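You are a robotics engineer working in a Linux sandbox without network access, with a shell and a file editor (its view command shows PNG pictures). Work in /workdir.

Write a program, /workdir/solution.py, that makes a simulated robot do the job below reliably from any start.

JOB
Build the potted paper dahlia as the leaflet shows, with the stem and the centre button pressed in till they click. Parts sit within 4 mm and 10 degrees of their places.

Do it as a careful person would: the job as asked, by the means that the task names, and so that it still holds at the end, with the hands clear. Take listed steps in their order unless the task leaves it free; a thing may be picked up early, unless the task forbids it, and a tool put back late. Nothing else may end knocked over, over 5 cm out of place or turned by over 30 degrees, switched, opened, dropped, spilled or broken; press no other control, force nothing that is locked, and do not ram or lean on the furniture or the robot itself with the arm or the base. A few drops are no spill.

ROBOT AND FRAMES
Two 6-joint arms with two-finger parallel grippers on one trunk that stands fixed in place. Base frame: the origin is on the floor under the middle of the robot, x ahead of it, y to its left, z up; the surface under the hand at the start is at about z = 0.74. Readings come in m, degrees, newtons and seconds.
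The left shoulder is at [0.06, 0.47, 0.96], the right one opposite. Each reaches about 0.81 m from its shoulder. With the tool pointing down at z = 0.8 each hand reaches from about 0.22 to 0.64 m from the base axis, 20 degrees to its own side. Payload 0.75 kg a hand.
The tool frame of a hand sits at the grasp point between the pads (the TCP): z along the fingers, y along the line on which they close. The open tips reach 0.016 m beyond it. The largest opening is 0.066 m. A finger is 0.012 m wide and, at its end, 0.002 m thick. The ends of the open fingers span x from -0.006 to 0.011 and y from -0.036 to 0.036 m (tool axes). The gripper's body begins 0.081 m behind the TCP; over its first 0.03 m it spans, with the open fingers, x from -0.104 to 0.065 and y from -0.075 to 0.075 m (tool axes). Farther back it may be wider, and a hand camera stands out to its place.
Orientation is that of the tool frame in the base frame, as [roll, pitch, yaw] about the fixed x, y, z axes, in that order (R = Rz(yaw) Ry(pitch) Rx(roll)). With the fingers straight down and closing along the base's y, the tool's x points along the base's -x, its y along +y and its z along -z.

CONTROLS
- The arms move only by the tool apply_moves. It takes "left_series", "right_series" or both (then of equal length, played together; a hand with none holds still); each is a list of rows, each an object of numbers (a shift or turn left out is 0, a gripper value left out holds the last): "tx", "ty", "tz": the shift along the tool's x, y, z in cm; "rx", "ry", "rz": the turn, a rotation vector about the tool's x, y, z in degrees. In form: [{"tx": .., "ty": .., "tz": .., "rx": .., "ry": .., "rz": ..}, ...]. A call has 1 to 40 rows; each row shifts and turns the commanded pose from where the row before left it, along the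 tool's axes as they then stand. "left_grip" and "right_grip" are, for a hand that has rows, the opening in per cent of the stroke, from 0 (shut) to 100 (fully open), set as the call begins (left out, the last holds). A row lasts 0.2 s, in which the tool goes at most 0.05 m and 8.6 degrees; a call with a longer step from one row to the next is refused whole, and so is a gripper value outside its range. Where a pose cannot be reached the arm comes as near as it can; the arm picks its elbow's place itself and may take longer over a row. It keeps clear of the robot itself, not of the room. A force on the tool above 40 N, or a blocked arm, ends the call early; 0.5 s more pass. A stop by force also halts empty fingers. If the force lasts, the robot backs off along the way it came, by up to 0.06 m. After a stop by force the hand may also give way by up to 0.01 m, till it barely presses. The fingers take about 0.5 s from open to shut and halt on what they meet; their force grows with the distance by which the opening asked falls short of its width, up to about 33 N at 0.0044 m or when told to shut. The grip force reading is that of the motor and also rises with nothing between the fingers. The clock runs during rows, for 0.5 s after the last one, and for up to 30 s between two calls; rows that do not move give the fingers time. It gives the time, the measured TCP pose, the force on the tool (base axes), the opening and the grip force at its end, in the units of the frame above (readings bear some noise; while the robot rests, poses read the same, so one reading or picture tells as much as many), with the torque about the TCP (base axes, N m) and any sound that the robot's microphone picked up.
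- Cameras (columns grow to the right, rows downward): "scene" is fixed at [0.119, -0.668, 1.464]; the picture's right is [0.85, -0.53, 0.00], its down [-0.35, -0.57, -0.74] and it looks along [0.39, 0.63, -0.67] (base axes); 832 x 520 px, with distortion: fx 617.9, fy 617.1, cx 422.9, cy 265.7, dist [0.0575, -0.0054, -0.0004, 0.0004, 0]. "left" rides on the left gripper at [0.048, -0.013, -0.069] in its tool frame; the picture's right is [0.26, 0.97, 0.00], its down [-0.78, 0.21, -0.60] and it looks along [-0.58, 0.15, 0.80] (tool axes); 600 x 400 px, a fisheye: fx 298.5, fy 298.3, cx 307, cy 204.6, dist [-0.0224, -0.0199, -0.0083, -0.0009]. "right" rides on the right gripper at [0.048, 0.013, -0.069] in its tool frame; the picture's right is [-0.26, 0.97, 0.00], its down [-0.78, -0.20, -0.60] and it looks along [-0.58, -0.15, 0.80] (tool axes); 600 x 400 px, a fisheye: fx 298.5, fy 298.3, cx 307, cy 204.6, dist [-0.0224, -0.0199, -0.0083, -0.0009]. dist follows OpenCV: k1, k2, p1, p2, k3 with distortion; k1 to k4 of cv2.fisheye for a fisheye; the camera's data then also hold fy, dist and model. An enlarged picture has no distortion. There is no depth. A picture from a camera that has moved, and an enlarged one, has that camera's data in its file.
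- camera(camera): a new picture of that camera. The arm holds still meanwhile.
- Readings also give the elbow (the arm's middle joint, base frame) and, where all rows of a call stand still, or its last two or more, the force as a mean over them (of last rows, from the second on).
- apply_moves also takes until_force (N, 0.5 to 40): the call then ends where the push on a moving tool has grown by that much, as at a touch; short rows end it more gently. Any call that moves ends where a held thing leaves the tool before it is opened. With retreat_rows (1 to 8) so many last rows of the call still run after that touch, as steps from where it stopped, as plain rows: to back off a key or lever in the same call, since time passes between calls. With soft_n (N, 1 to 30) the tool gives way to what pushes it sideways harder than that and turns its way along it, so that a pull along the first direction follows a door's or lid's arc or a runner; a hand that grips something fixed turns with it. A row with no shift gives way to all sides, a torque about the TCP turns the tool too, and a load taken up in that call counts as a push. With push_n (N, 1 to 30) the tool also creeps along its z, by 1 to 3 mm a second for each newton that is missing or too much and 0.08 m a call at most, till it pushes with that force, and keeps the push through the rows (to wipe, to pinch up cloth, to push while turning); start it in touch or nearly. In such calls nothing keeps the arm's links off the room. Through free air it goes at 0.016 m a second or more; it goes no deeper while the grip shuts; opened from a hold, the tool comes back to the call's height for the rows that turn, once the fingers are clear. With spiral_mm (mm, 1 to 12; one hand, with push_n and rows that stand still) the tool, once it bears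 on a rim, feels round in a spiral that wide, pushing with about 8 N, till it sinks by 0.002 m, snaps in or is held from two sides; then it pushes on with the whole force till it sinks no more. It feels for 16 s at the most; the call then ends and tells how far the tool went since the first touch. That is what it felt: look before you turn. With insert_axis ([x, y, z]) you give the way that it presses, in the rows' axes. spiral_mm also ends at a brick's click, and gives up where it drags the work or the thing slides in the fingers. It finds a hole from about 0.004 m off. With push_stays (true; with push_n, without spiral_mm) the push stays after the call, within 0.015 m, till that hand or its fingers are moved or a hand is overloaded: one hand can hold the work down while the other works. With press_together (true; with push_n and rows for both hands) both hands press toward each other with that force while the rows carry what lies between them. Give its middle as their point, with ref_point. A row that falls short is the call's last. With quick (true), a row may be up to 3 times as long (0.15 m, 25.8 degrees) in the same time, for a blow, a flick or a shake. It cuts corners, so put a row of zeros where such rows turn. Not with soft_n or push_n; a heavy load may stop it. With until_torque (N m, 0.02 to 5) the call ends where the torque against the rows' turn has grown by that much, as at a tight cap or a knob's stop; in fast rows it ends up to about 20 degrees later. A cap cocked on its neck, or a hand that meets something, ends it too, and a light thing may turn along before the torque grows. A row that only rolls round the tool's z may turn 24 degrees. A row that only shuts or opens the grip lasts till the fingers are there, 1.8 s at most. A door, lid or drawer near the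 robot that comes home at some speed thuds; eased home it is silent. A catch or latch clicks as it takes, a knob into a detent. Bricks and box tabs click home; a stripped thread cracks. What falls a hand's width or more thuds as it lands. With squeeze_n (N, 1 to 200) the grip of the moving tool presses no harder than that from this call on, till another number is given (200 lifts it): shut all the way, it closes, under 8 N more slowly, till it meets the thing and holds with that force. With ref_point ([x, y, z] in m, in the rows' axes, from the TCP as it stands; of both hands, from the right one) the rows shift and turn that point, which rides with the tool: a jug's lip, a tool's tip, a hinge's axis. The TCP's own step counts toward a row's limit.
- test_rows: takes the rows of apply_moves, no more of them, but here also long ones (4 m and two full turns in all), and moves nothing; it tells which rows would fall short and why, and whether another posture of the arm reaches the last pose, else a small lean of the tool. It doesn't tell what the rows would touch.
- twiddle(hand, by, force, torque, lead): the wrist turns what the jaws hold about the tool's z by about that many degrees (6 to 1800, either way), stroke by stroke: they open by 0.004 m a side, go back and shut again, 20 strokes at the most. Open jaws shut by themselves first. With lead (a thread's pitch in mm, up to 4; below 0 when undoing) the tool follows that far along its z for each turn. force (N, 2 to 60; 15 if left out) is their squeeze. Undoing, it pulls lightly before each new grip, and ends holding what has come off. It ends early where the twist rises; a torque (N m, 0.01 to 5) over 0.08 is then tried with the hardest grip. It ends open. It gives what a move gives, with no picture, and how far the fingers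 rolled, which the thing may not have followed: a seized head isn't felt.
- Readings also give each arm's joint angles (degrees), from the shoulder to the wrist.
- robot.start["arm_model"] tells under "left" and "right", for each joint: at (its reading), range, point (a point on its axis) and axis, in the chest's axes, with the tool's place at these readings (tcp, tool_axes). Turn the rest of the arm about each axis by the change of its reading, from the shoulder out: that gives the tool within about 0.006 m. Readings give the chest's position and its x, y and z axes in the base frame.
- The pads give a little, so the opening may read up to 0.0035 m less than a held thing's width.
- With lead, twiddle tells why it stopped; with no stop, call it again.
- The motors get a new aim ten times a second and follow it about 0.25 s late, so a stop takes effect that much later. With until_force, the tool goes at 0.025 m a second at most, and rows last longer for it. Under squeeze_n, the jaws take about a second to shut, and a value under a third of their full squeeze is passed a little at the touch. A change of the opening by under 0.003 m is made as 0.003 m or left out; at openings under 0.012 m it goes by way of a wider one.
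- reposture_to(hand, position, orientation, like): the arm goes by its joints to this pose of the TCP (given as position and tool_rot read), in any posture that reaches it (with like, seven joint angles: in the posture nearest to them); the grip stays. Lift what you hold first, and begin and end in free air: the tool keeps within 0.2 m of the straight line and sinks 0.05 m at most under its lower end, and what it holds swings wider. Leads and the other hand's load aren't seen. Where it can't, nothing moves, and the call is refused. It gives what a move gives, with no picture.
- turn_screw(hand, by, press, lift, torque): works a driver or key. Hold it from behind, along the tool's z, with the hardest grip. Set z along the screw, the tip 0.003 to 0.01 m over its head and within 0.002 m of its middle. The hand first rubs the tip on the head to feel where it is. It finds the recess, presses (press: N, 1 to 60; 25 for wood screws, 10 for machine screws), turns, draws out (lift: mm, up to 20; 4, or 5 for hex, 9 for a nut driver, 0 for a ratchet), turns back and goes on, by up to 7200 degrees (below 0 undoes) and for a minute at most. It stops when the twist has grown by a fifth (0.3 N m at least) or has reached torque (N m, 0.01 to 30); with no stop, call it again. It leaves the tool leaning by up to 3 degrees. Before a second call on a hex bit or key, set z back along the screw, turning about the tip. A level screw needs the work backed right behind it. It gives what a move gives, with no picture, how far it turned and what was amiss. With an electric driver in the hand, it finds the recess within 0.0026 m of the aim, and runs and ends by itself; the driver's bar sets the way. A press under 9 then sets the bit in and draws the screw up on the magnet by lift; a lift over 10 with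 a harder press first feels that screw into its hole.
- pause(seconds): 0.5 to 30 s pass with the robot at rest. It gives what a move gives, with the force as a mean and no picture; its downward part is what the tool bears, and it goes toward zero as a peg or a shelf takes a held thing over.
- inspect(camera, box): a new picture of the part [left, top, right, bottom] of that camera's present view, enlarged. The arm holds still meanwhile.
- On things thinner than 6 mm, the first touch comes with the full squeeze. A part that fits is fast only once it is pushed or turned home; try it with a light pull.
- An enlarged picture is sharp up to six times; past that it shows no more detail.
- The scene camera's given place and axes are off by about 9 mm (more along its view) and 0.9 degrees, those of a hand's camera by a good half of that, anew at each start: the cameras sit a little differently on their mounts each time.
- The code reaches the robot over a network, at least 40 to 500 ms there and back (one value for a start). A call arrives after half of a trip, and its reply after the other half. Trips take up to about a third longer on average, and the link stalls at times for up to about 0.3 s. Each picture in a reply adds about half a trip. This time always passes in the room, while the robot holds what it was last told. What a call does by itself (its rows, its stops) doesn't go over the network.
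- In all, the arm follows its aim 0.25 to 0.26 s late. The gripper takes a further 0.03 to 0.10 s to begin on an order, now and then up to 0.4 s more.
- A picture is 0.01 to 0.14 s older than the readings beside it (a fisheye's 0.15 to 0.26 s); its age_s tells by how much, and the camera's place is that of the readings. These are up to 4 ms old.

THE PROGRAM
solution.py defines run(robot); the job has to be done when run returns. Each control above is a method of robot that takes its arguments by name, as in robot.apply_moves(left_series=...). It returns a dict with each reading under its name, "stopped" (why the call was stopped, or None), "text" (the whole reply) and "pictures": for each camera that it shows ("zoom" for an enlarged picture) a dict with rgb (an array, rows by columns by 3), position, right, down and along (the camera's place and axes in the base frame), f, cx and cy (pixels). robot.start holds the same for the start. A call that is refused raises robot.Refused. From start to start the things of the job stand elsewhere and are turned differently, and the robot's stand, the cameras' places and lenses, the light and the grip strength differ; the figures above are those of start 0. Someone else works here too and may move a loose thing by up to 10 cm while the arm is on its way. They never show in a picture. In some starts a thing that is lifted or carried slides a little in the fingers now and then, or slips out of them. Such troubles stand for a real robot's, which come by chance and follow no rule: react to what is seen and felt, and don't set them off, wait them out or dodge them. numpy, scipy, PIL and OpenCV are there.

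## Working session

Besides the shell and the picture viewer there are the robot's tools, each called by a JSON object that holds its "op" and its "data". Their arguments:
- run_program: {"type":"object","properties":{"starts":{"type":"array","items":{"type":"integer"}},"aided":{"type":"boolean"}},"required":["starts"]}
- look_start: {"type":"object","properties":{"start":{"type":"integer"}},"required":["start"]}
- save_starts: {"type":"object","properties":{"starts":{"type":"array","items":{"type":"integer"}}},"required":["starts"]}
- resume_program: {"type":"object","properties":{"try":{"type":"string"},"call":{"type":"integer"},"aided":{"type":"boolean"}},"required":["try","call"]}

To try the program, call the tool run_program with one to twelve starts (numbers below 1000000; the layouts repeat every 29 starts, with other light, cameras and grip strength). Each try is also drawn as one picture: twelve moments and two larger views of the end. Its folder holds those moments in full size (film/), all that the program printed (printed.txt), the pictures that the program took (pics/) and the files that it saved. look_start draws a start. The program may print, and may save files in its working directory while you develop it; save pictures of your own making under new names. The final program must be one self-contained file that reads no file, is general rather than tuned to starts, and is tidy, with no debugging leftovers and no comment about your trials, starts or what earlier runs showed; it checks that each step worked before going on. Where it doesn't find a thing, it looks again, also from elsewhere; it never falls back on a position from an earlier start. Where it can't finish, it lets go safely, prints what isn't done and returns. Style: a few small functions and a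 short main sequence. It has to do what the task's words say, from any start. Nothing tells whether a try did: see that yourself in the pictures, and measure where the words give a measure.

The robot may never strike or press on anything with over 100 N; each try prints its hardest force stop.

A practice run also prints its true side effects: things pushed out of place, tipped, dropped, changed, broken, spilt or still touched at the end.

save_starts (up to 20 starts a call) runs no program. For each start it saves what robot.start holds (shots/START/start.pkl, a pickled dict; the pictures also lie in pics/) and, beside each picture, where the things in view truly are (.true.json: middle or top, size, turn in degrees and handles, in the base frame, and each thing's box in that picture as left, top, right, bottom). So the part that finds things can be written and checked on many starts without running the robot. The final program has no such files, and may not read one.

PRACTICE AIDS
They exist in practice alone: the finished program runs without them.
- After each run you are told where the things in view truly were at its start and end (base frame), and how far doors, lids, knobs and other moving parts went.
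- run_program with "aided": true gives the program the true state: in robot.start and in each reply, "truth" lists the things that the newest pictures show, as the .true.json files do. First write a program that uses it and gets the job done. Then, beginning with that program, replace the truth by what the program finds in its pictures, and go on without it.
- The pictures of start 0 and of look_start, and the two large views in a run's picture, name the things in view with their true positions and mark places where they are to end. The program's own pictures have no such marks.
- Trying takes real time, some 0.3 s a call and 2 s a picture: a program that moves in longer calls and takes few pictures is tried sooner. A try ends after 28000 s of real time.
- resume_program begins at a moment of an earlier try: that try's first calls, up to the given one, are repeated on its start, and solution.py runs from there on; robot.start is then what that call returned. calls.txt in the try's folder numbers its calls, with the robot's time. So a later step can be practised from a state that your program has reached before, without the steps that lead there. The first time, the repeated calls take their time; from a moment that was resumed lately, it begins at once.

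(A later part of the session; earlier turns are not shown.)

```bash
cd /workdir && cat src/70_bench.py
```

```text
# ---------------------------------------------------------------- what is where, and which way to take it

# x, y (to the hand's own side), z, skew and tilt of the poses from which the table is surveyed
LOOKOUTS = [(0.30, 0.14, 1.03, -20, 26), (0.38, 0.30, 1.06, -55, 42), (0.55, 0.28, 1.03, -25, 32), (0.45, 0.08, 1.04, -45, 40),
            (0.32, 0.12, 1.03, 60, 24), (0.36, 0.02, 1.06, 25, 44), (0.53, 0.12, 1.03, 50, 30), (0.48, 0.28, 1.03, 20, 40),
            (0.28, 0.28, 1.03, 35, 35)]
THREADING_TILTS = (30, 35, 26, 40, 21)
TILTS = (*THREADING_TILTS, 44, 14)
SIDEWAYS_TILTS = (-47, -53, -60, -70)
GUIDED = 0.085  # how far a hand can go down the stem before its camera comes near the top


def perch(arm, x, y, z, skew, tilt):
    point = np.array([x, -SIDE[arm.hand] * y, z])
    return frame(point, hand_rotation(bearing(point - shoulder(arm.hand)) - SIDE[arm.hand] * skew, tilt))


def resting(arm):
    return perch(arm, 0.25, 0.42, 1.05, -25 if arm.aim[5] > 0 else 25, 20)


class Bench:
    """The robot's arms and all that is known of the table."""

    def __init__(self, robot):
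        self.arms = [Arm(robot, hand) for hand in SIDE]
        self.loose, self.built, self.views = [], [], []
        self.pot = self.holder = self.leaflet = self.table = self.turn = None
        self.planted = self.clicked = False
        self.handled, self.offered = None, False  # the name of the part that was taken last, and whether it has got to the stem
        for arm in self.arms:
            arm.reset(arm.reach(resting(arm)))

    def rest(self, arm):
        if apart(arm.pose[:3, 3], resting(arm)[:3, 3]) > 0.03:
            if arm.pose[2, 3] < TRAVEL - 0.012:
                arm.lift(arm.pose, TRAVEL - arm.pose[2, 3])
            arm.swing(resting(arm))

    def go_above(self, arm, pose):
        self.rest(self.other(arm))
        arm.swing(at_travel(arm, pose))

    def find_pot(self, arm):
        """Looks for the pot with one hand."""
        seen = []
        for lookout in (LOOKOUTS[0], LOOKOUTS[4], LOOKOUTS[8]):
            arm.swing(perch(arm, *lookout))
            seen += sightings(arm.look())
        self.pot = next((thing.position for thing in gather(seen) if thing.name == "pot"), self.pot)

    def other(self, arm):
        return self.arms[arm is self.arms[0]]

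    def survey(self):
        """Looks at the table from all sides and finds everything anew; the first time it also calibrates the arms."""
        shots = []
        for arm in self.arms:
            self.rest(self.other(arm))
            arm.grip(FULL_OPENING)
            for lookout in LOOKOUTS:
                arm.swing(perch(arm, *lookout))
                shots.append((arm, arm.robot.camera(camera=arm.hand)["pictures"][arm.hand]))
            self.rest(arm)
        if not self.views:
            calibrate(self.arms, shots)
        self.views = [arm.view_of(picture) for arm, picture in shots]
        dbg_views('survey', self.views)
        things = [thing for thing in gather([s for view in self.views for s in sightings(view)]) if thing.votes > 2]
        if self.leaflet is None:
            self.leaflet, self.table = leaflet_columns(self.views), table_outline(self.views)
        if self.planted:
            stem = find_upright_stem(self.views, self.pot, 0.16, [max(self.stack, STEM_TOP - 0.06) + 0.004, STEM_TOP - 0.004])
            self.pot = self.pot if stem is None else np.r_[stem[1, :2], PLASTER]
        else:
            self.pot = next((thing.position for thing in things if thing.name == "pot"), None)
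            stem = find_upright_stem(self.views, np.array([0.5, 0.05]), 0.4, TABLE + np.array([0.07, 0.12, 0.17, 0.21]))
            self.holder = None if stem is None else np.r_[stem[1, :2], TABLE]
        dbg('survey', self.pot, self.holder, *[f'\n   {t.name} {t.position * 1000} {t.turn:.0f} {t.votes}' for t in things])
        if self.holder is None or self.pot is None:
            raise Mishap("the stem or the pot is not to be seen")
        self.find_parts(things)

    def find_parts(self, things):
        """Lists the parts that are still wanted. One that shows badly, or may have fallen, is sought by its hub."""
        if any([t.name] == self.built[-1:] != ["sleeve"] and leaning(self.views, t.name, t.position) for t in things):
            self.built = self.built[:-1]  # the top layer has come off again
        wanted, self.loose = ORDER[len(self.built):], []
        seen = [thing for name in set(wanted) for thing in [t for t in things if t.name == name][:wanted.count(name)]]
        for thing in seen:
            if thing.name == "sleeve":
                thing = toppled(self.views, thing) or thing
            elif thing.name == self.handled:
                thing = leaning(self.views, thing.name, thing.position)
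            if thing and all(apart(middle_of(thing), middle_of(other)) > 0.008 for other in self.loose):
                self.loose.append(thing)
        hubs = self.stray_hubs() if self.lost else []
        for misfit, name, index in sorted((tone_misfit(self.views, hub, name), name, index) for name in set(self.lost) for index, hub in enumerate(hubs)):
            if misfit < 0.25 and name in self.lost and all(np.linalg.norm(t.position - hubs[index]) > 0.008 for t in self.loose):
                self.loose.extend(filter(None, [leaning(self.views, name, hubs[index])]))
        self.loose.extend(t for t in seen if t.name in self.lost and t.name != "sleeve")
        if self.offered and self.handled in self.lost and tone_misfit(self.views, self.seat, self.handled) < 0.35:
            self.count_in(self.handled)
        dbg('parts', 'lost', self.lost, 'built', len(self.built), [(t.name, t.position * 1000, turn_of(t.lean)) for t in self.loose if askew(t)])
        self.offered = False

    def stray_hubs(self):
        """Round things on the table and on the flower, apart from the holes of the pot and the holder."""
        hubs = round_things(self.views, np.array([0.45, 0.06]), 0.4, TABLE + np.arange(0.009, 0.05, 0.005))
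        hubs += round_things(self.views, self.pot, 0.11, np.arange(SOIL + 0.004, self.stack + 0.04, 0.005))
        return [hub for hub in hubs if apart(hub, np.array([self.pot, self.holder])).min() > 0.01 and self.inside(hub) > -0.005]

    def count_in(self, name):
        self.built, self.handled, self.offered = [*self.built, name], None, False
        self.clicked = self.clicked and name != "button"

    @property
    def lost(self):
        return list((Counter(ORDER[len(self.built):]) - Counter(thing.name for thing in self.loose)).elements())

    @property
    def seat(self):
        """Where the next layer's top belongs."""
        return np.r_[self.pot[:2], self.stack + PARTS[ORDER[len(self.built)]].height]

    @property
    def top(self):
        return np.r_[self.pot[:2], STEM_TOP]

    @property
    def stack(self):
        return seat_height(len(self.built))

    def fixtures(self):
        stem = [] if self.planted else [[*self.holder[:2], 0.008, TABLE + 0.23]]
        return np.vstack([self.leaflet, [*self.holder[:2], 0.04, TABLE + 0.037], *stem])

    def flower(self, layers):
        """The pot and the stem with so many layers, as upright columns."""
        columns, top = [[*self.pot[:2], 0.046, TABLE + 0.05], [*self.pot[:2], 0.008, STEM_TOP]], SOIL
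        for name in ORDER[:layers]:
            top += PARTS[name].height
            columns.extend(footprint(Thing(name, np.r_[self.pot[:2], top], self.turn + PARTS[name].turn, 0)))
        return np.array(columns)

    @property
    def finished(self):
        return self.clicked and self.built == ORDER

    @property
    def layers(self):
        return len(self.built) if self.planted else None

    def obstacles(self, thing, layers):
        """All but this part that stands about with so many layers on the stem, or with the stem still in its holder."""
        others = [footprint(t) for t in self.loose if t.name in ORDER[layers:] and apart(middle_of(t), middle_of(thing)) > 0.001]
        if layers is None:
            return np.vstack([self.fixtures(), self.flower(0)[:1], *others])
        return np.vstack([self.fixtures()[:len(self.leaflet) + 1], self.flower(layers), *others])

    def ways_to(self, thing, tilts, layers):
        """Stances to take a loose part."""
        return stances(self.arms, pinch_point(thing), SIDEWAYS_TILTS if lying(thing) else tilts, self.obstacles(thing, layers), thing.lean)

    def ways_to_shift(self, thing):
        """Stances to take a lying sleeve without standing it up, best by its flanks or by its ends."""
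        ways = stances(self.arms, pinch_point(thing), (*TILTS, 1), self.obstacles(thing, self.layers))
        ways = [way._replace(strain=way.strain + abs(wrap(way.azimuth - bearing(thing.lean[:, 2]), 90)) / 12) for way in ways]
        return sorted(ways, key=lambda way: way.strain)

    def way_out(self, thing, layers):
        """The shift that gets a part out from under the flower."""
        outward, flower = heading(bearing(thing.position - self.pot)), self.flower(layers or 0)[2:]
        shift = np.zeros(3)
        while overlap(footprint(thing._replace(position=thing.position + shift)), flower[flower[:, 3] > thing.position[2]], 0.003):
            shift = shift + 0.005 * outward
        return shift

    def release_point(self, layer):
        """Where the fingertips let go of a layer."""
        return np.r_[self.pot[:2], max(seat_height(layer) + PARTS[ORDER[layer]].pinch + 0.003, STEM_TOP - GUIDED)]

    def route(self, thing, layer):
        """The best pair of stances to take a part and to thread it as that layer, turned as the leaflet shows; None if there is none."""
        if askew(thing) or self.way_out(thing, layer).any():
            return None
        part, point = PARTS[thing.name], self.release_point(layer)
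        puts = stances(self.arms, point, THREADING_TILTS, self.leaflet)
        routes = []
        for take in self.ways_to(thing, THREADING_TILTS, layer):
            for put in puts:
                off = wrap(thing.turn + put.azimuth - take.azimuth - self.turn - part.turn, period(part)) if part.tips else 0.0
                if put.arm is take.arm and put.tilt == take.tilt and abs(off) < 1.6 and take.strain + put.strain < TIGHT:
                    roll = skew_side(take, thing.position) != skew_side(put, point)
                    routes.append((take.strain + put.strain + 1.5 * roll, take, put))
        return min(routes, key=lambda route: route[0], default=None)

    def next_part(self):
        """The loose part that goes on next, with its route."""
        layer = len(self.built)
        choices = [(thing, self.route(thing, layer)) for thing in self.loose if thing.name == ORDER[layer]]
        if not choices:
            raise Mishap(f"the {ORDER[layer]} is not to be seen")
        return min(choices, key=lambda choice: choice[1][0] if choice[1] else np.inf)

    def choose_turn(self):
        """Turns the flower so that both pairs of leaves are easy to put on, and else as the leaflet does."""
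        scores = {}
        for self.turn in range(0, 180, 15):
            routes = [self.route(thing, ORDER.index(thing.name)) for thing in self.loose if PARTS[thing.name].tips == 2]
            scores[self.turn] = sum(route[0] if route else 10.0 for route in routes) + abs(self.turn - 90) / 200
        self.turn = min(scores, key=scores.get)

    def hemmed_in(self, thing):
        """Whether the growing flower would leave the hands no room at a part."""
        layer = last_layer(thing.name)
        return self.way_out(thing, layer).any() or self.effort(thing, layer) >= TIGHT

    def effort(self, thing, layers):
        return min((way.strain for way in self.ways_to(thing, TILTS, layers)), default=np.inf)

    def inside(self, spot):
        """How far a spot is from the table's edge."""
        return cv2.pointPolygonTest(self.table, spot[:2].tolist(), True)

    def has_room(self, spot, radius, obstacles):
        return self.inside(spot) > max(0.7 * radius, 0.03) and not overlap(np.array([[*spot[:2], radius]]), obstacles, 0.012)

    def free_spots(self, thing, arm):
        """Places on the table for a part's top, best first: near to where it is and to the arms, and not too near to the pot."""
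        part, obstacles = PARTS[thing.name], self.obstacles(thing, self.layers)
        threaders = [put.arm for put in stances(self.arms, self.release_point(last_layer(thing.name)), THREADING_TILTS, self.leaflet)[:1]]
        spots = np.array(list(product(np.arange(0.235, 0.6, 0.025), np.arange(-0.3, 0.41, 0.025), [TABLE + part.height])))
        costs = apart(spots, thing.position) + 3 * np.maximum(0.19 - apart(spots, self.pot), 0)
        costs += sum(5 * np.maximum(apart(spots, shoulder(each.hand)) - 0.57, 0) for each in [arm, *threaders])
        return [spot for spot in spots[np.argsort(costs)] if self.has_room(spot, max(part.width / 2, 0.016), obstacles)]

    def better_place(self, thing, ways):
        """One of these stances to take a part, one to put it down where it is handier, and the part as it lies there; None if there are none."""
        obstacles, takes = self.obstacles(thing, self.layers), {(way.arm, way.tilt): way for way in ways[::-1]}
        for take in sorted(takes.values(), key=lambda way: way.strain)[:3]:
            shifted = lying(thing) and take.tilt > 0
            for spot in self.free_spots(thing, take.arm)[:25]:
                tilts = take.tilt + np.array([0] if take.tilt > 0 else [0, 10, 18])
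                drops = stances([take.arm], pinch_point(Thing(thing.name, spot, 0.0)), tilts, obstacles)
                for drop in drops[:24:4] if shifted or PARTS[thing.name].tips == 2 else drops[:1]:
                    swung = drop.azimuth - take.azimuth
                    moved = Thing(thing.name, spot, thing.turn + swung, 0, about_z(swung) @ thing.lean @ about_z(-swung) if shifted else LEVEL)
                    if drop.strain < TIGHT and not overlap(footprint(moved), obstacles, 0.008) and self.handy(moved):
                        return take, drop, moved
        return None

    def handy(self, thing):
        """Whether a part has a route to the stem, or if it lies on its side, whether it can be stood up."""
        if lying(thing):
            return any(way.strain < 0.5 * TIGHT for end in both_ends(thing) for way in self.ways_to(end, TILTS, self.layers))
        return self.route(thing, last_layer(thing.name)) is not None
```

```bash
cd /workdir && cat src/80_steps.py src/90_main.py
```

```text
# ---------------------------------------------------------------- the stem

STEM_GRIP = frame((-0.004, 0, 0.008))  # from the stem's axis to the fingertips
STEM_TILT, STEM_GRIP_HEIGHT, HOLDER_FLOOR = 64, 0.092, 0.008


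def holds(arm, width):
    return -0.006 < arm.reading("finger_gap") - width < 0.003


def stem_stance(bench, point):
    low = np.vstack([bench.fixtures()[:-1], bench.flower(0)[:1], *map(footprint, bench.loose)])
    ways = [way for way in stances(bench.arms[:1], point, [STEM_TILT], low) if not skew_side(way, point)]
    if not ways:
        raise Mishap("the hand has no room for the stem")
    return ways[0]


def find_stem_top(arm, guess, enough):
    view = arm.zoom(guess, 0.03)
    found, shows = find_circles(view, guess, 0.016, (STEM_FLAT,), bright=True)
    dbg_view('top', view, guess=guess, found=found, shows=shows, off=(found - guess) * 1000)
    if shows < enough:
        raise Mishap("the stem's top is not in its place")
    return found


def take_stem(bench):
    """Draws the stem from its holder; gives the arm that has it."""
    point = bench.holder + (HOLDER_FLOOR + STEM_GRIP_HEIGHT) * UP
    stance = stem_stance(bench, point)
    arm = stance.arm
    bench.go_above(arm, posed(stance, point) @ STEM_GRIP)
    arm.grip(FULL_OPENING)
    find_stem_top(arm, bench.holder + (HOLDER_FLOOR + STEM_LENGTH) * UP, 0.7)
    arm.lower(posed(stance, point + 0.03 * UP) @ STEM_GRIP)
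    view = arm.look()
    ends, width, shows = trace_stem(view, point - 0.04 * UP, point + 0.04 * UP, 0.012)
    dbg_view('stem', view, ends=ends, width=width, shows=shows)
    if shows < 0.6:
        raise Mishap("the stem is not in its place")
    low, high = view.eye + (ends - view.eye) * 1.97 * STEM_RADIUS / width
    grasp = posed(stance, low + (high - low) * (point - low)[2] / (high - low)[2]) @ STEM_GRIP
    arm.lower(grasp)
    arm.grip(0.0, squeeze_n=200)
    if not holds(arm, 2 * STEM_RADIUS):
        raise Mishap("the fingers missed the stem")
    arm.origin = grasp
    arm.lift(grasp, 0.1)
    return arm


def sight_stem(bench, watcher, skew):
    """Looks at the hole from one side: which way is sideways, and how far the stem's foot is off and the stem leans that way."""
    azimuth = bearing(bench.pot - shoulder(watcher.hand)) + skew
    watcher.swing(at_travel(watcher, frame(bench.pot - 0.14 * heading(azimuth), hand_rotation(azimuth, 44))))
    view = watcher.zoom(bench.pot + 0.025 * UP, 0.05)
    hole, round_ = find_circles(view, bench.pot, 0.014, (POT_MOUTH,))
    ends, _, shows = trace_stem(view, hole + 0.034 * UP, hole + 0.074 * UP, 0.014)
    dbg_view('hole', view, hole=hole, round=round_, ends=ends, shows=shows)
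    sideways = unit(np.cross(UP, hole - view.eye))
    low, high = (ends - hole) @ sideways
    return (sideways[:2], low - (high - low) / 4, (high - low) / 0.04) if round_ > 0.9 and shows > 0.6 else None


def enter_hole(bench, arm):
    """Sets the held stem into the hole, guided by the other hand's camera; gives the pose for its foot in the hole's mouth, or None."""
    stance, watcher = stem_stance(bench, bench.pot + (STEM_GRIP_HEIGHT - STEM_DEPTH) * UP), bench.other(arm)
    pose = posed(stance, bench.pot + STEM_GRIP_HEIGHT * UP) @ STEM_GRIP
    hold = np.linalg.inv(pose) @ frame(bench.pot)
    bench.rest(watcher)
    arm.swing(raised(pose, 0.06))
    arm.focus = hold[:3, 3]
    arm.lower(raised(pose, 0.026))
    sights = []
    for skew in np.array([30, -30]) * np.sign(watcher.aim[5] * SIDE[watcher.hand]):
        sight = sight_stem(bench, watcher, skew)
        if sight is None:
            return None
        sights.append((sight[0], sight[0] @ (arm.pose @ hold)[:2, 3] - sight[1], sight[2]))
    sideways, places, leans = map(np.array, zip(*sights))
    hole = np.r_[np.linalg.solve(sideways, places), PLASTER]
    upright = turn(np.degrees(np.cross(np.r_[np.linalg.solve(sideways, leans), 0], UP)))
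    pose = frame(hole, upright @ (arm.pose @ hold)[:3, :3]) @ np.linalg.inv(hold)
    dbg('hole', (hole - bench.pot) * 1000, turn_of(upright))
    arm.lift(raised(pose, 0.03), 0.02)
    for height in (0.012, 0.005, -0.002, -0.008):
        miss = arm.lower(raised(pose, height))
    dbg('entry', miss * 1000)
    return frame(miss * (1, 1, 0)) @ pose if miss[2] < 0.004 else None


def plant_stem(bench):
    arm = take_stem(bench)
    for _ in range(4):
        pose = enter_hole(bench, arm)
        if pose is not None:
            break
        arm.lift(arm.pose, 0.06)
        bench.find_pot(bench.other(arm))
    else:
        raise Mishap("the stem does not enter the hole")
    bench.planted, bench.pot, arm.origin, snaps = True, apply(pose, arm.focus), None, arm.snaps
    arm.lower(raised(pose, 0.005 - STEM_DEPTH))
    if arm.snaps == snaps:
        arm.press(0.016)
    bench.clicked = arm.snaps > snaps
    dbg('planted', bench.clicked, arm.miss(pose) * 1000)
    arm.release(FULL_OPENING)
    bench.rest(bench.other(arm))


def look_at_top(bench, stance):
    """Finds the planted stem with an empty hand, in the posture in which that hand is going to work there."""
    bench.go_above(stance.arm, posed(stance, bench.top))
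    stance.arm.grip(0.04)
    bench.pot = np.r_[find_stem_top(stance.arm, bench.top, 1.05)[:2], PLASTER]


def press_home(bench):
    """Presses on the stem or on the button from above, with the fingertips nearly shut."""
    stance = stances(bench.arms, bench.top, THREADING_TILTS, bench.leaflet)[0]
    arm, snaps = stance.arm, stance.arm.snaps
    if bench.built:
        bench.go_above(arm, posed(stance, bench.top))
        arm.grip(0.04)
        view = arm.zoom(bench.top, 0.03)
        top, shows = find_circles(view, bench.top + 0.004 * UP, 0.012, (PARTS["button"].hub,))
        dbg_view('cap', view, guess=bench.top, found=top, shows=shows)
        if shows < 1.0:
            raise Mishap("the button is not on the stem")
        top = top + 0.006 * UP
    else:
        look_at_top(bench, stance)
        top = bench.top
    arm.grip(0.005 if bench.built else 0.002)
    arm.lower(posed(stance, top + 0.003 * UP))
    arm.press(0.014)
    bench.clicked = arm.snaps > snaps
    dbg('pressed', bench.clicked, (arm.pose[:3, 3] - top) * 1000)
    arm.lift(arm.pose, TRAVEL - arm.pose[2, 3])
    if not bench.clicked:
        raise Mishap("there was no click")


# ---------------------------------------------------------------- the layers

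HUB_AHEAD = 0.0025  # of the fingertips' lowest corner, so that it lies well on the pads
SQUEEZE = 6


def measure_hold(arm, part, hold):
    """The pose of a held part's top in the hand, brought up to date by a picture."""
    view = arm.zoom((arm.pose @ hold)[:3, 3], part.hub + 0.008)
    guess = view.hand @ hold
    top, shows = find_hub(view, part, guess[:3, 3], 0.005, 0.005)
    foot, through = find_circles(view, top - (part.height - 0.0006) * guess[:3, 2], 0.0035, (BORE,), [top - 0.0006 * UP])
    dbg_view('hold', view, top=top, shows=shows, foot=foot, through=through, moved=(top - guess[:3, 3]) * 1000, at=apply(np.linalg.inv(view.hand), top) * 1000)
    if shows < 1.0:
        raise Mishap("a part is not held as it should be")
    lean = np.cross(guess[:3, 2], unit(top - foot)) if through > 1.25 else np.zeros(3)
    return np.linalg.inv(view.hand) @ frame(top, turn(np.degrees(lean)) @ guess[:3, :3])


def measure_turn(arm, part, hold):
    """The same for the part's turn."""
    if not part.tips:
        return hold
    view = arm.zoom((arm.pose @ hold)[:3, 3], 0.65 * part.length)
    held = view.hand @ hold
    off = turned_by(view, held[:3, 3], part, bearing(held[:3, 0]))
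    dbg_view('petals', view, top=held[:3, 3], turn=bearing(held[:3, 0]), off=off)
    return hold @ frame(rotation=about_z(off))


def find_again(arm, thing):
    """The middle of a part's top, from just above it."""
    part = PARTS[thing.name]
    view = arm.zoom(thing.position, part.hub + 0.015)
    top, shows = find_hub(view, part, thing.position, 0.008, 0.004, thing.lean)
    dbg_view('hover', view, name=thing.name, top=top, shows=shows, off=(top - thing.position) * 1000)
    if shows < (1.0 if askew(thing) else 1.3):
        raise Mishap(f"the {thing.name} is not in its place")
    return top


def opening_for(part):
    return 2.2 * part.hub + 0.006


def let_go(arm, part):
    """Opens the fingers by little, since they would wedge in a cup of petals."""
    arm.release(2 * part.hub + (0.012 if part is PARTS["button"] else 0.0045))


def grasp_hub(bench, thing, stance):
    """Shuts the fingers on a part's hub; gives the pose of its top in the hand, with x toward a tip."""
    arm, part, bench.handled = stance.arm, PARTS[thing.name], thing.name
    grasp = posed(stance, pinch_point(thing))
    bench.go_above(arm, grasp)
    arm.grip(opening_for(part) + 0.011 * apart(thing.lean[:, 2], (0, 0)))
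    arm.lower(raised(grasp, 0.026), shake=True)
    if not lying(thing):
        thing = thing._replace(position=find_again(arm, thing))
        grasp = posed(stance, pinch_point(thing) - HUB_AHEAD * thing.lean @ heading(stance.azimuth))
    arm.lower(grasp, shake=True)
    arm.grip(0.0, squeeze_n=SQUEEZE)
    dbg('gripped', arm.reading('finger_gap'), (arm.pose - grasp)[:3, 3] * 1000)
    if not (holds(arm, 2 * part.hub) or lying(thing) and holds(arm, part.height)):
        raise Mishap(f"the fingers missed the {thing.name}")
    arm.origin = grasp
    return np.linalg.inv(arm.pose) @ frame(thing.position, thing.lean @ about_z(thing.turn))


def take(bench, thing, stance):
    """Takes a loose part and lifts it clear; gives the pose of its top in the hand."""
    arm, part, shift = stance.arm, PARTS[thing.name], bench.way_out(thing, bench.layers)
    hold = grasp_hub(bench, thing, stance)
    if shift.any():
        arm.lift(arm.origin, 0.015)
        arm.origin = frame(shift) @ arm.origin
        arm.step(raised(arm.origin, 0.025))
    if not askew(thing):
        arm.lift(arm.origin, 0.04)
        hold = measure_turn(arm, part, measure_hold(arm, part, hold))
    arm.lift(arm.origin, TRAVEL - arm.origin[2, 3])
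    return hold


def put_down(bench, arm, pose):
    opening = arm.reading("finger_gap") + 0.0055
    bench.go_above(arm, pose)
    arm.lower(pose)
    arm.release(opening)


def relocate(bench, thing, ways=None):
    """Moves a part to where it is handier; tells whether there is a way to do that."""
    part, plan = PARTS[thing.name], bench.better_place(thing, bench.ways_to(thing, TILTS, bench.layers) if ways is None else ways)
    if plan:
        taking, dropping, moved = plan
        dbg('=== relocate', thing.name, taking.arm.hand, *taking[2:4], taking.strain, moved.position, *dropping[2:4])
        hold = take(bench, thing, taking)
        pose = posed(dropping, pinch_point(moved))
        top, foot = apply(pose @ hold, [(0, 0, 0), -part.height * UP])
        pose = raised(pose, TABLE + part.hub * apart(top, foot) / part.height - min(top[2], foot[2]))
        put_down(bench, taking.arm, pose)
        moved = moved._replace(position=(pose @ hold)[:3, 3], turn=bearing((pose @ hold)[:3, 0]))
        bench.loose, bench.handled = [moved if t is thing else t for t in bench.loose], None
    return plan is not None


def lay_straight(bench, thing):
    """A sleeve that can't be stood up where it lies is shifted first."""
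    if lying(thing):
        return any(relocate(bench, end) for end in both_ends(thing)) or relocate(bench, thing, bench.ways_to_shift(thing))
    return relocate(bench, thing)


def take_stock(bench):
    """Surveys the table, and lays parts that have fallen askew in free places, the uppermost first."""
    for _ in range(6):
        bench.survey()
        if "large leaves" not in bench.built:
            bench.choose_turn()
        thing = max(filter(askew, bench.loose), key=lambda t: t.position[2] - PARTS[t.name].height, default=None)
        if thing is None:
            return
        if not lay_straight(bench, thing):
            break
    raise Mishap(f"the {thing.name} can't be laid straight")


def make_room(bench):
    """Moves parts that the flower would hem in; before the stem is planted, only those that it would make hard to get at."""
    for thing in bench.loose:
        if bench.hemmed_in(thing) and (bench.planted or bench.effort(thing, 0) > max(TIGHT, bench.effort(thing, None))):
            relocate(bench, thing)


def bring(bench, stance, part, hold):
    """Carries a held part above the stem, in that turn of the leaflet's which is nearest to the planned stance;
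    gives the hand's pose for its foot level with the stem's tip."""
    planned = bearing((posed(stance, bench.pot) @ hold)[:3, 0])
    turns = bench.turn + part.turn + np.arange(0, 360, period(part)) if part.tips else planned + np.arange(-30, 31, 10)
    top = bench.release_point(len(bench.built)) + (part.height - part.pinch) * UP
    scores = {right + off: strain(stance.arm, frame(top, about_z(right + off)) @ np.linalg.inv(hold), bench.leaflet, 0.4 * SLACK)
              + abs(wrap(right - planned)) / 60 + abs(off) / 3 for right in turns for off in (0, -2, 2, -4, 4)}
    dbg('turn', planned, min(scores, key=scores.get), min(scores.values()))
    if min(scores.values()) == np.inf:
        raise Mishap("the part lies turned too far in the fingers")
    pose = frame(bench.top + part.height * UP, about_z(min(scores, key=scores.get))) @ np.linalg.inv(hold)
    bench.go_above(stance.arm, pose)
    return pose


def is_on_stem(arm, part, hold, pose):
    """Whether a part that has taken the stem's tip slides on until the tip shows at the top of its bore."""
    if arm.lower(raised(pose, -part.height))[2] > 0.0045:
        return False
    view = arm.zoom((arm.pose @ hold)[:3, 3], part.hub + 0.008)
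    found, shows = find_circles(view, np.r_[(view.hand @ hold)[:2, 3], STEM_TOP], 0.002, (STEM_FLAT,), bright=True)
    dbg_view('in', view, top=found, shows=shows)
    return shows > 1.2


def enter_bore(bench, stance, part, hold):
    """Sets a held part on the stem's tip; gives the hand's pose for the part's foot level with the tip, and the hold."""
    arm, planned = stance.arm, hold
    pose = bring(bench, stance, part, hold)
    for _ in range(6):
        arm.lower(raised(pose, 0.011))
        hold = measure_turn(arm, part, measure_hold(arm, part, hold))
        arm.focus = apply(hold, -part.height * UP)
        if np.linalg.norm(turn_of(planned[:3, :3].T @ hold[:3, :3])) > 4:
            dbg('shifted', turn_of(planned[:3, :3].T @ hold[:3, :3]))
            arm.lift(pose, TRAVEL - pose[2, 3])
            pose, planned = bring(bench, stance, part, hold), hold
        pose = frame(bench.top - apply(pose, arm.focus)) @ pose
        arm.settle(raised(pose, 0.004))
        miss = arm.lower(raised(pose, -0.006), shake=True)
        dbg('entry', miss * 1000)
        if miss[2] < 0.0033 and (part is PARTS["button"] or is_on_stem(arm, part, hold, pose)):
            return pose, hold
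        arm.lift(pose, 0.028)
    raise Mishap("a part does not go on the stem")


def layer_turn(bench, arm, layer, lifted=0.0):
    """How far a layer is turned from the leaflet's turn."""
    part, top = PARTS[ORDER[layer]], np.r_[bench.pot[:2], seat_height(layer + 1) + lifted]
    view = arm.zoom(top, 0.6 * part.length)
    off = wrap(turned_by(view, top, part, bench.turn + part.turn), period(part))
    dbg_view('seated', view, top=top, name=ORDER[layer], turn=bench.turn + part.turn, off=off)
    return off


def turn_layer(bench, arm, layer):
    """Takes the top layer by its hub again, from the side if it lies far below the stem's tip, lifts it a little and turns it right."""
    part, columns = PARTS[ORDER[layer]], np.vstack([bench.fixtures(), *map(footprint, bench.loose)])
    point = np.r_[bench.pot[:2], seat_height(layer) + part.pinch + 0.002]
    deep = point[2] < STEM_TOP - GUIDED - 0.005
    ways = stances([arm], point, (55, 62) if deep else THREADING_TILTS, columns)
    ways = [way for way in ways if sum(other.tilt == way.tilt and abs(other.azimuth - way.azimuth) < 20 for other in ways) > 12] or ways
    if ways:
        start = posed(ways[0], point)
        arm.swing(at_travel(arm, start))
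        arm.grip(opening_for(part) + (0.006 if deep else -0.002))
        arm.lower(start, shake=True)
        arm.grip(0.0, squeeze_n=SQUEEZE)
        start = arm.pose
        arm.lift(start, 0.006)
        off = layer_turn(bench, arm, layer, (arm.pose - start)[2, 3])
        end = frame(point, about_z(-off)) @ frame(-point) @ start
        arm.step(raised(end, 0.007))
        arm.lower(raised(end, 0.002), shake=True)
        dbg('turned', ways[0][2:4], arm.reading('finger_gap'), arm.miss(end) * 1000)
        let_go(arm, part)


def check_turn(bench, stance):
    """The large leaves set the flower's turn for as long as they show; a top layer that is off is turned right."""
    layer, leaves = len(bench.built) - 1, ORDER.index("large leaves")
    for _ in range(3 if layer >= leaves else 0):
        stance.arm.grip(FULL_OPENING)
        if layer < ORDER.index("crimson ring"):
            bench.turn += layer_turn(bench, stance.arm, leaves)
        if layer == leaves or not PARTS[ORDER[layer]].tips or abs(layer_turn(bench, stance.arm, layer)) < 5.5:
            break
        turn_layer(bench, stance.arm, layer)
        look_at_top(bench, stance)


def thread(bench, thing, taking, putting):
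    """Puts a part on the stem as the next layer."""
    arm, part = taking.arm, PARTS[thing.name]
    dbg('=== thread', thing.name, arm.hand, *taking[2:4], *putting[2:4], taking.strain, putting.strain)
    look_at_top(bench, putting)
    check_turn(bench, putting)
    hold = take(bench, thing, taking)
    bench.offered = True
    pose, hold = enter_bore(bench, putting, part, hold)
    snaps, depth = arm.snaps, STEM_TOP + part.pinch - bench.release_point(len(bench.built))[2]
    bench.count_in(thing.name)
    bench.loose, arm.origin = [t for t in bench.loose if t is not thing], None
    if thing.name == "button":
        arm.grip(0.0, squeeze_n=200)
        arm.press(0.012)
        bench.clicked = arm.snaps > snaps
    else:
        arm.lower(raised(pose, -depth))
    dbg('release', bench.clicked, wrap(bearing((arm.pose @ hold)[:3, 0]) - bench.turn - part.turn, period(part)) if part.tips else 0, arm.miss(raised(pose, -depth)) * 1000)
    let_go(arm, part)


def add_layer(bench):
    thing, route = bench.next_part()
    if route:
        thread(bench, thing, *route[1:])
    elif not relocate(bench, thing):
        raise Mishap(f"there is no way to the {thing.name}")


# ---------------------------------------------------------------- the job

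MISHAPS = 12  # how many are put up with


def clear_hands(bench):
    """Puts back whatever a hand still holds and takes both hands out of the way."""
    for arm in sorted(bench.arms, key=lambda arm: arm.pose[2, 3]):
        arm.reset(arm.joints)
        arm.focus = np.zeros(3)
        if arm.origin is not None and arm.reading("finger_gap") > 0.004:
            arm.lift(arm.pose, TRAVEL - arm.pose[2, 3])
            put_down(bench, arm, arm.origin)
        elif arm.origin is not None or arm.pose[2, 3] < TRAVEL - 0.012:
            arm.release(arm.reading("finger_gap") + 0.006)
    for arm in bench.arms:
        bench.rest(arm)


def build(bench):
    """Carries on from whatever is done already."""
    take_stock(bench)
    dbg_state(bench, 'surveyed')
    if not bench.planted:
        make_room(bench)
        plant_stem(bench)
        dbg_state(bench, 'planted')
    if not bench.clicked:
        press_home(bench)
    make_room(bench)
    while bench.built != ORDER:
        add_layer(bench)
        dbg_state(bench, str(len(bench.built)))
    if not bench.clicked:
        press_home(bench)


def run(robot):
    bench = Bench(robot)
    for attempt in range(MISHAPS + 2):
        try:
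            clear_hands(bench)
            if bench.finished or attempt >= MISHAPS:
                break
            build(bench)
        except (Mishap, robot.Refused) as mishap:
            print(f"Starting over, because {mishap}.")
            dbg('MISHAP', mishap)
    missing = ["the stem"] * (not bench.planted) + ORDER[len(bench.built):] + ["the last click"] * (not bench.clicked)
    print("The dahlia is built." if bench.finished else f"Not done: {', '.join(missing)}.")
```

```bash
cd /workdir && cat src/30_find.py src/35_fine.py src/37_fallen.py
```

```text
# ---------------------------------------------------------------- finding things on the table

Sighting = namedtuple("Sighting", "name position turn view whole")
Thing = namedtuple("Thing", "name position turn votes lean", defaults=(0, LEVEL))
PLAN_STEP = 0.001


def colour_masks(tone):
    """Where each colour of the kit is, from tones relative to the table's."""
    red, yellow, light = tone[..., 0], tone[..., 1], tone[..., 2]
    warm, rich = red - 0.8 * yellow, red + yellow
    return {
        "wood": (abs(warm) < 0.1) & (rich > -0.22) & (rich < 0.6) & (light > -1.0),
        "green": (red < -0.15) & (yellow > -0.1) & (warm < -0.2) & (light > -2.8),
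        "yellow": (red > -0.15) & (yellow > 0.45) & (light > -1.1),
        "pink": (red > 0.15) & (yellow < -0.17) & (warm > 0.33),
        "coral": (warm > 0.15) & (yellow > -0.25) & (light > -1.0),
        "brown": (warm > 0.08) & (rich > 0.04) & (light < -0.2),
        "grey": (warm > 0.02) & (warm < 0.3) & (rich < 0.08) & (light < -0.35) & (light > -1.6),
        "white": (rich < -0.2) & (light > -0.25),
    }


def outlines(mask, seam):
    """The outer outlines of a mask's blobs, after closing its seams."""
    mask = cv2.morphologyEx(mask.astype(np.uint8), cv2.MORPH_CLOSE, cv2.getStructuringElement(cv2.MORPH_ELLIPSE, (seam, seam)))
    return [c for c in cv2.findContours(mask, cv2.RETR_LIST, cv2.CHAIN_APPROX_NONE)[0] if cv2.contourArea(c, True) < -80]


def surroundings(outline, mask):
    """The share of a band round an outline that lies in the mask."""
    left, top, width, height = cv2.boundingRect(outline)
    if min(left, top) < 8 or max(left + width, top + height) > len(mask) - 8:
        return 0.0
    band = np.zeros((height + 16, width + 16), np.uint8)
    for thickness, value in ((13, 1), (7, 0), (-1, 0)):
        cv2.drawContours(band, [outline], 0, value, thickness, offset=(8 - left, 8 - top))
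    return mask[top - 8:top + height + 8, left - 8:left + width + 8][band > 0].mean()


def coloured_things(view, grid, masks):
    """Parts that stand out by their colour, told apart by their size."""
    for colour in masks.keys() & {part.colour for part in PARTS.values()}:
        for outline in outlines(masks[colour], 7 if colour == "green" else 3):
            moments = cv2.moments(outline)
            spot = grid[0, 0] + np.array([moments["m10"], moments["m01"], 0]) / moments["m00"] * PLAN_STEP
            width, length = np.sort(cv2.minAreaRect(outline)[1]) * PLAN_STEP
            slant = apart(spot, view.eye) / (view.eye[2] - spot[2])
            fits = []
            for name, part in PARTS.items():
                scale = (view.eye[2] - TABLE - part.rim) / (view.eye[2] - spot[2])
                stretch = 1.5 * part.rim * slant if part.length < 0.06 else 0.0
                misfit = max(abs(length * scale - part.length - stretch) / (0.1 * part.length + 0.005),
                             abs(width * scale - part.width) / (0.1 * part.width + 0.005))
                if part.colour == colour and misfit < 1 and moments["m00"] * PLAN_STEP ** 2 > 0.45 * length * width:
                    fits.append((misfit, name, view.eye + (spot - view.eye) * scale))
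            if fits and slant < 1.3:
                _, name, position = min(fits)
                clear = surroundings(outline, ~masks["white"] if name == "pot" else masks["wood"])
                axis = 0.5 * bearing((moments["mu20"] - moments["mu02"], 2 * moments["mu11"]))
                if clear > 0.7:
                    yield Sighting(name, position, axis, view, clear > 0.93)


def pale_rings(view, grid, tone, masks):
    """The peach and cream rings are nearly the table's colour, so they are found by their bright hubs."""
    radius = apart(plan_grid(np.zeros(3), 0.046, PLAN_STEP), 0)
    bore, hub, foot = (((radius >= low) & (radius < high)).astype(np.float32) for low, high in ((0, 0.003), (0.005, 0.0075), (0.009, 0.012)))
    light, half = np.ascontiguousarray(tone[..., 2]), len(radius) // 2
    bore, hub, foot = (cv2.filter2D(light, -1, band[half - 12:half + 13, half - 12:half + 13] / band.sum()) for band in (bore, hub, foot))
    score = np.minimum(0.5 * (hub - bore), hub - foot + 0.02)
    peaks = (score > 0.05) & (score == cv2.dilate(score, np.ones((21, 21)))) & (hub > -0.5)
    for row, column in np.argwhere(peaks[half:-half, half:-half]):
        window = np.s_[row:row + len(radius), column:column + len(radius)]
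        petals, table = (radius > 0.012) & (radius < 0.019), (radius > 0.038) & (radius < 0.046) & masks["wood"][window]
        foreign = (masks["green"] | masks["yellow"])[window][radius < 0.019].any() or np.percentile(light[window][petals], 10) < -1.0
        if table.sum() > 1500 and not foreign:
            red, yellow, _ = np.median(tone[window][petals], axis=0) - np.median(tone[window][table], axis=0)
            warm, rich = red - 0.8 * yellow, red + yellow
            name = "peach ring" if 0.045 < warm < 0.19 and rich > -0.05 else "cream ring" if abs(warm) < 0.04 and rich < -0.03 else None
            if name:
                yield Sighting(name, grid[row + half, column + half], 0.0, view, False)


def sightings(view):
    """The parts that a picture shows on the table."""
    grid = plan_grid(np.r_[view.eye[:2], TABLE + 0.01], min(0.45, 1.5 * (view.eye[2] - TABLE)), PLAN_STEP)
    tone = view.tone_at(grid)
    masks = colour_masks(tone)
    return [*coloured_things(view, grid, masks), *pale_rings(view, grid, tone, masks)]


def gather(seen):
    """The things that sightings agree on, best seen first; their positions are the middles of their tops."""
    seen, things = sorted(seen, key=lambda s: not s.whole), []
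    while seen:
        groups = [[s for s in seen if s.name == seed.name and apart(s.position, seed.position) < 0.011] for seed in seen]
        group = max(groups, key=lambda g: sum(1 + s.whole for s in g))
        best = [s for s in group if s.whole == group[0].whole]
        part, top = PARTS[group[0].name], np.r_[np.median([s.position[:2] for s in best], axis=0), TABLE + PARTS[group[0].name].height]
        turns = np.array([petal_turn(s.view, np.r_[s.position[:2], top[2]], part) if part.tips > 2 else s.turn for s in best])
        mean_turn = np.degrees(np.angle(np.exp(1j * np.radians(part.tips * turns)).sum())) / max(part.tips, 1)
        things.append(Thing(group[0].name, top, mean_turn, sum(1 + s.whole for s in group)))
        seen = [s for s in seen if apart(s.position, top) > 0.5 * part.width + 0.006]
    return things


def votes_for(colour, views, grid):
    """How many of the views show that colour at each point of the grid."""
    return sum(colour_masks(view.tone_at(grid, 0.3))[colour].astype(np.float32) for view in views)


def table_outline(views):
    """The outline of the table's free top."""
    grid = plan_grid(np.array([0.45, 0.05, TABLE]), 0.5, 0.004)
    seeing = sum(view.sample(grid).any(axis=-1).astype(int) for view in views)
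    outline = max(outlines(votes_for("wood", views, grid) >= np.maximum(0.5 * seeing, 2), 3), key=cv2.contourArea)
    return grid[outline[..., 1], outline[..., 0], :2].astype(np.float32)


def find_upright_stem(views, middle, reach, heights):
    """Points of the stem at these heights, where views from different places all show green; None if there is none."""
    grid = plan_grid(np.r_[middle[:2], 0], reach, 0.002)
    votes = np.array([votes_for("green", views, grid + height * UP) for height in heights])
    score = cv2.GaussianBlur(np.min([cv2.dilate(v, np.ones((3, 3))) for v in votes], axis=0), (0, 0), 1.5)
    near = apart(grid, grid.reshape(-1, 3)[score.argmax()]) < 0.011
    weights = [np.maximum(v[near] - 0.6 * v[near].max(), 0) for v in votes]
    if score.max() < 1.7:
        return None
    return np.array([w @ grid[near] / w.sum() + height * UP for w, height in zip(weights, heights)])


def leaflet_columns(views):
    """The leaning leaflet as upright columns (x, y, radius, top), from the line where wood turns to white."""
    grid = plan_grid(np.array([0.65, 0.05, TABLE]), 0.42, 0.006)
    white, wood = votes_for("white", views, grid), votes_for("wood", views, grid)
    slope = np.stack(np.gradient((white - wood) / (white + wood + 1))[::-1], -1).reshape(-1, 2)
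    points, edges = grid.reshape(-1, 3), []
    for angle in range(-48, 49, 3):
        rise = np.maximum(slope @ heading(angle)[:2], 0) ** 2
        lines = (points @ heading(angle) / 0.01 + 100).astype(int)
        on = lines == np.bincount(lines, rise).argmax()
        edges.append((rise[on].sum(), angle, rise[on] @ points[on] / (rise[on].sum() + 1e-9)))
    _, angle, middle = max(edges)
    return np.array([[*(middle + (back + 0.012) * heading(angle) + along * heading(angle + 90))[:2], 0.014, TABLE + 1.73 * (back + 0.012)]
                     for back in np.arange(0, 0.15, 0.02) for along in np.arange(-0.24, 0.25, 0.02)])


# ---------------------------------------------------------------- close looks

def edge_field(view, grid, signed=False):
    """Edges as complex numbers, faint and strong ones nearly alike: the way that green darkens, or else the doubled angle across them."""
    logs = cv2.GaussianBlur(np.log(view.sample(grid) + 8.0), (0, 0), 1.5 if signed else 1.2)
    slope = cv2.Sobel(logs, -1, 1, 0, scale=1 / 8) + 1j * cv2.Sobel(logs, -1, 0, 1, scale=1 / 8)
    if signed:
        strength = abs(slope[..., 1]) + 1e-9
        return -slope[..., 1] / strength * np.minimum(np.log1p(strength / 0.01), 1.5)
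    field = (slope ** 2).sum(axis=-1)
    strength = np.sqrt(abs(field)) + 1e-9
    return field / strength ** 2 * np.log1p(strength / 0.015)


def circle_scores(field, grid, radii, order=2):
    """How well concentric circles show in a field of edges round each inner point of its grid, and those points."""
    step = np.linalg.norm(grid[0, 1] - grid[0, 0])
    offsets = plan_grid(np.zeros(3), max(radii) + 4 * step, step)
    ring = sum(np.exp(-0.5 * ((apart(offsets, 0) - radius) / (1.3 * step)) ** 2) / radius for radius in radii)
    kernel = ring / ring.sum() * np.exp(1j * order * np.arctan2(offsets[..., 1], offsets[..., 0]))
    score = sum(cv2.matchTemplate(part(field).astype(np.float32), part(kernel).astype(np.float32), cv2.TM_CCORR) for part in (np.real, np.imag))
    inner = slice(len(offsets) // 2, -(len(offsets) // 2))
    return score, grid[inner, inner]


def best_of(scores, points):
    return points.reshape(-1, 3)[scores.argmax()], scores.max()


def find_circles(view, middle, reach, radii, through=(), bright=False, lean=LEVEL):
    """The centre of concentric circles near a point, in its plane, and how well they show.
    With through, only what is seen through bore openings at these points counts; with bright, only a bright disc."""
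    step = 0.0001 if reach + max(radii) < 0.026 else 0.0002
    grid = plan_grid(middle, reach + max(radii) + 5 * step, step, lean)
    field = edge_field(view, grid, bright)
    for opening in through:
        field *= apart(view.eye + (grid - view.eye) * (opening - view.eye)[2] / (middle - view.eye)[2], opening) < BORE - 0.0004
    return best_of(*circle_scores(field, grid, radii, 1 if bright else 2))


def hub_circles(part):
    return (part.hub,) if part is PARTS["button"] else (BORE, BORE_MOUTH, part.hub)


def find_hub(view, part, guess, reach, depth, lean=LEVEL):
    """The middle of a hub's top, whose distance is told by its apparent size, and how well it shows."""
    rises = np.arange(-depth, depth + 1e-6, 0.001)
    fits = [find_circles(view, guess + (view.eye - guess) * rise / (view.eye - guess)[2], reach, hub_circles(part), lean=lean) for rise in rises]
    scores = np.array([score for _, score in fits])
    weights = np.maximum(scores - 0.93 * scores.max(), 1e-9)
    return weights @ np.array([middle for middle, _ in fits]) / weights.sum(), scores.max()


def petal_turn(view, top, part, facing=0.0, spread=180.0):
    """The bearing of a petal's tip, from the slant of the petals' flanks within a spread of bearings."""
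    bearings = facing + np.arange(-spread, spread, 1.0)
    radii = np.linspace(0.37, 0.53, 20)[:, None, None] * (part.length + 0.003)
    points = top + (part.rim - part.height) * UP + radii * heading(bearings)
    warm = view.tone_at(points) @ (1, -0.8, 0)
    own = np.median(warm[0])
    near = cv2.dilate(cv2.erode((abs(warm - own) < 0.07 + 0.1 * abs(own)).astype(np.uint8), np.ones((3, 3))), np.ones((5, 7)))
    slant = (edge_field(view, points).imag * near)[2:].sum(axis=0)
    return np.degrees(np.angle(-1j * slant @ np.exp(1j * np.radians(part.tips * bearings)))) / part.tips


def leaf_turn(view, top, part, guess):
    """The bearing of a pair of leaves near a guess, at which their flanks have green inside and none outside."""
    shares, bearings = np.linspace(0.3, 0.49, 20), guess + np.arange(-90, 270, 0.5)
    points = top + (part.rim - part.height) * UP + shares[:, None, None] * part.length * heading(bearings)
    green = cv2.GaussianBlur(colour_masks(view.tone_at(points))["green"].astype(np.float32), (15, 1), 3)
    flanks = np.round(240 * (0.512 - shares)).astype(int)
    score = sum(np.roll(rise, flank) - np.roll(rise, -flank) for rise, flank in zip(np.gradient(green, axis=1), flanks))
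    return bearings[120 + (score[120:240] + score[480:600]).argmax()]


def turned_by(view, top, part, guess):
    """How far a part below the hand is turned from a guess."""
    found = leaf_turn(view, top, part, guess) if part.tips == 2 else petal_turn(view, top, part, bearing(view.hand[:3, 2]), 60)
    return wrap(found - guess, 360 / part.tips)


def trace_stem(view, low, high, reach):
    """The ends of a stretch of the stem, sought beside a line, with its apparent width and how well it shows."""
    step, along = 0.0001, np.linspace(0, 1, 60)[:, None]
    across = unit(np.cross(high - low, low - view.eye))
    offsets = np.arange(-reach - 0.006, reach + 0.006, step)
    tone = tones(cv2.GaussianBlur(view.sample((low + along * (high - low))[:, None] + offsets[:, None] * across), (0, 0), 1.0))
    columns, leans = np.arange(len(offsets)), np.arange(-80, 81)
    sheared = np.clip(columns + np.round(leans[:, None, None] * (along - 0.5)).astype(int), 0, len(offsets) - 1)
    green, slope = (image[np.arange(len(along))[:, None], sheared].mean(axis=1)
                    for image in (np.clip(-tone[..., 0] / 0.15, 0, 1), np.clip(np.gradient(tone[..., 2], axis=1), -0.25, 0.25)))
    band = cv2.blur(green, (71, 1)) - cv2.blur(green, (121, 1))
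    lean, column = np.unravel_index(band.argmax(), band.shape)
    edges = []
    for side in (-1, 1):
        near = (abs(columns - column - side * STEM_RADIUS / step) < 9) * (abs(leans - leans[lean]) < 12)[:, None]
        row, edge = np.unravel_index((side * slope * near).argmax(), near.shape)
        edges.append(offsets[edge] + np.array([-0.5, 0.5]) * leans[row] * step)
    return np.array([low, high]) + np.mean(edges, axis=0)[:, None] * across, np.mean(edges[1] - edges[0]), band.max() / 0.41


# ---------------------------------------------------------------- parts that have fallen

LEANS = np.array([(x, y, 0) for x, y in product(range(-40, 41, 8), repeat=2) if np.hypot(x, y) < 45])


def looking_down(views, point):
    return [view for view in views if apart(point, view.eye) < 1.1 * (view.eye - point)[2] and view.sample(point[None, None]).any()]


def round_things(views, middle, reach, heights):
    """Points at which the views agree on something round like a hub, best first."""
    peaks, found = [], []
    for height in heights:
        grid = plan_grid(np.r_[middle[:2], height], reach, PLAN_STEP)
        sees = [(apart(grid, view.eye) < 0.9 * (view.eye[2] - height)) & view.sample(grid).any(axis=-1) for view in views]
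        field = sum(mask * edge_field(view, grid) for view, mask in zip(views, sees) if mask.any()) / np.maximum(sum(sees), 3)
        scores, points = circle_scores(field + 0j, grid, np.arange(0.004, 0.0101, 0.001))
        best = (scores > 0.85) & (scores == cv2.dilate(scores, np.ones((15, 15))))
        peaks.extend(zip(scores[best], points[best]))
    for _, point in sorted(peaks, key=lambda peak: -peak[0]):
        if all(np.linalg.norm((point - other) * (1, 1, 0.4)) > 0.012 for other in found):
            found.append(point)
    return found


def tone_misfit(views, top, name):
    """How unlike that part's hub the colour round a point is."""
    ring = top + (PARTS[name].hub + BORE_MOUTH) / 2 * heading(np.arange(0, 360, 15.0))[None]
    tones_seen = [view.tone_at(ring, 0.3)[0] for view in looking_down(views, top)]
    return np.linalg.norm((np.median(np.vstack(tones_seen), axis=0) - TONES[name]) * (1, 1, 0.25)) if tones_seen else np.inf


def agreed_circles(views, middle, radii, lean):
    grid = plan_grid(middle, max(radii) + 0.005, 0.0004, lean)
    return best_of(*circle_scores(sum(edge_field(view, grid) for view in views) / len(views), grid, radii))


def leaning(views, name, guess):
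    """A part whose hub is near a point, with its lean; None if no such hub shows."""
    part, views = PARTS[name], looking_down(views, guess)
    radii = (part.hub,) if name == "button" else (BORE_MOUTH - 0.0003, part.hub)
    fits = [max((agreed_circles(views, guess + rise * UP, radii, turn(lean)) for rise in (-0.003, -0.001, 0.001, 0.003)), key=lambda fit: fit[1])
            for lean in LEANS]
    tops, scores = map(np.array, zip(*fits))
    weights = np.maximum(scores - 0.95 * scores.max(), 1e-9)
    top, lean = weights @ tops / weights.sum(), turn(weights @ LEANS / weights.sum())
    shows = [agreed_circles(views, top, (radius,), lean)[1] for radius in radii]
    dbg('leaning', name, top * 1000, turn_of(lean), scores.max(), *shows, len(views))
    if shows[0] < 1.0 or shows[-1] < 0.6:
        return None
    thing = Thing(name, top, turn_in(views, part, top, lean), 0, lean)
    return thing if askew(thing) else thing._replace(lean=LEVEL)


def turn_in(views, part, top, lean):
    """The rough bearing of a tip."""
    if part.tips > 2:
        return petal_turn(min(views, key=lambda view: apart(view.eye, top)), top, part)
    bearings = np.arange(0, 360, 4.0)
    green = votes_for("green", views, top + np.array([0.2, 0.3, 0.4])[:, None, None] * part.length * heading(bearings) @ lean.T)
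    return 0.5 * bearing(green.sum(axis=0) @ heading(2 * bearings))


def toppled(views, thing):
    """A sleeve as it lies on its side, with one of its ends for its top; None if it stands."""
    part, views = PARTS[thing.name], looking_down(views, thing.position)
    grid = plan_grid(np.r_[thing.position[:2], TABLE + part.hub], 0.02, 0.0005)
    votes = votes_for(part.colour, views, grid)
    blobs = cv2.connectedComponents((votes >= 0.65 * votes.max()).astype(np.uint8))[1]
    inside = grid[blobs == blobs[blobs > 0][apart(grid[blobs > 0], thing.position).argmin()]]
    spreads, axes = np.linalg.eigh(np.cov(inside[:, :2].T))
    dbg('side', inside.mean(axis=0) * 1000, np.sqrt(12 * spreads) * 1000, bearing(axes[:, 1]), len(views))
    if np.sqrt(12 * spreads[1]) < 0.85 * part.height:
        return None
    lean = turn(90 * heading(bearing(axes[:, 1]) + 90))
    return thing._replace(position=inside.mean(axis=0) + lean[:, 2] * part.height / 2, lean=lean)


def lying(thing):
    return thing.lean[2, 2] < 0.5


def middle_of(thing):
    return thing.position - thing.lean[:, 2] * PARTS[thing.name].height / 2


def both_ends(thing):
    """A lying sleeve with either end for its top."""
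    return [thing, thing._replace(position=2 * middle_of(thing) - thing.position, lean=thing.lean.T)]


def askew(thing):
    """Whether a part rests on something else or has fallen over."""
    return thing.lean[2, 2] < np.cos(np.radians(13)) or thing.position[2] > TABLE + PARTS[thing.name].height + 0.0045
```

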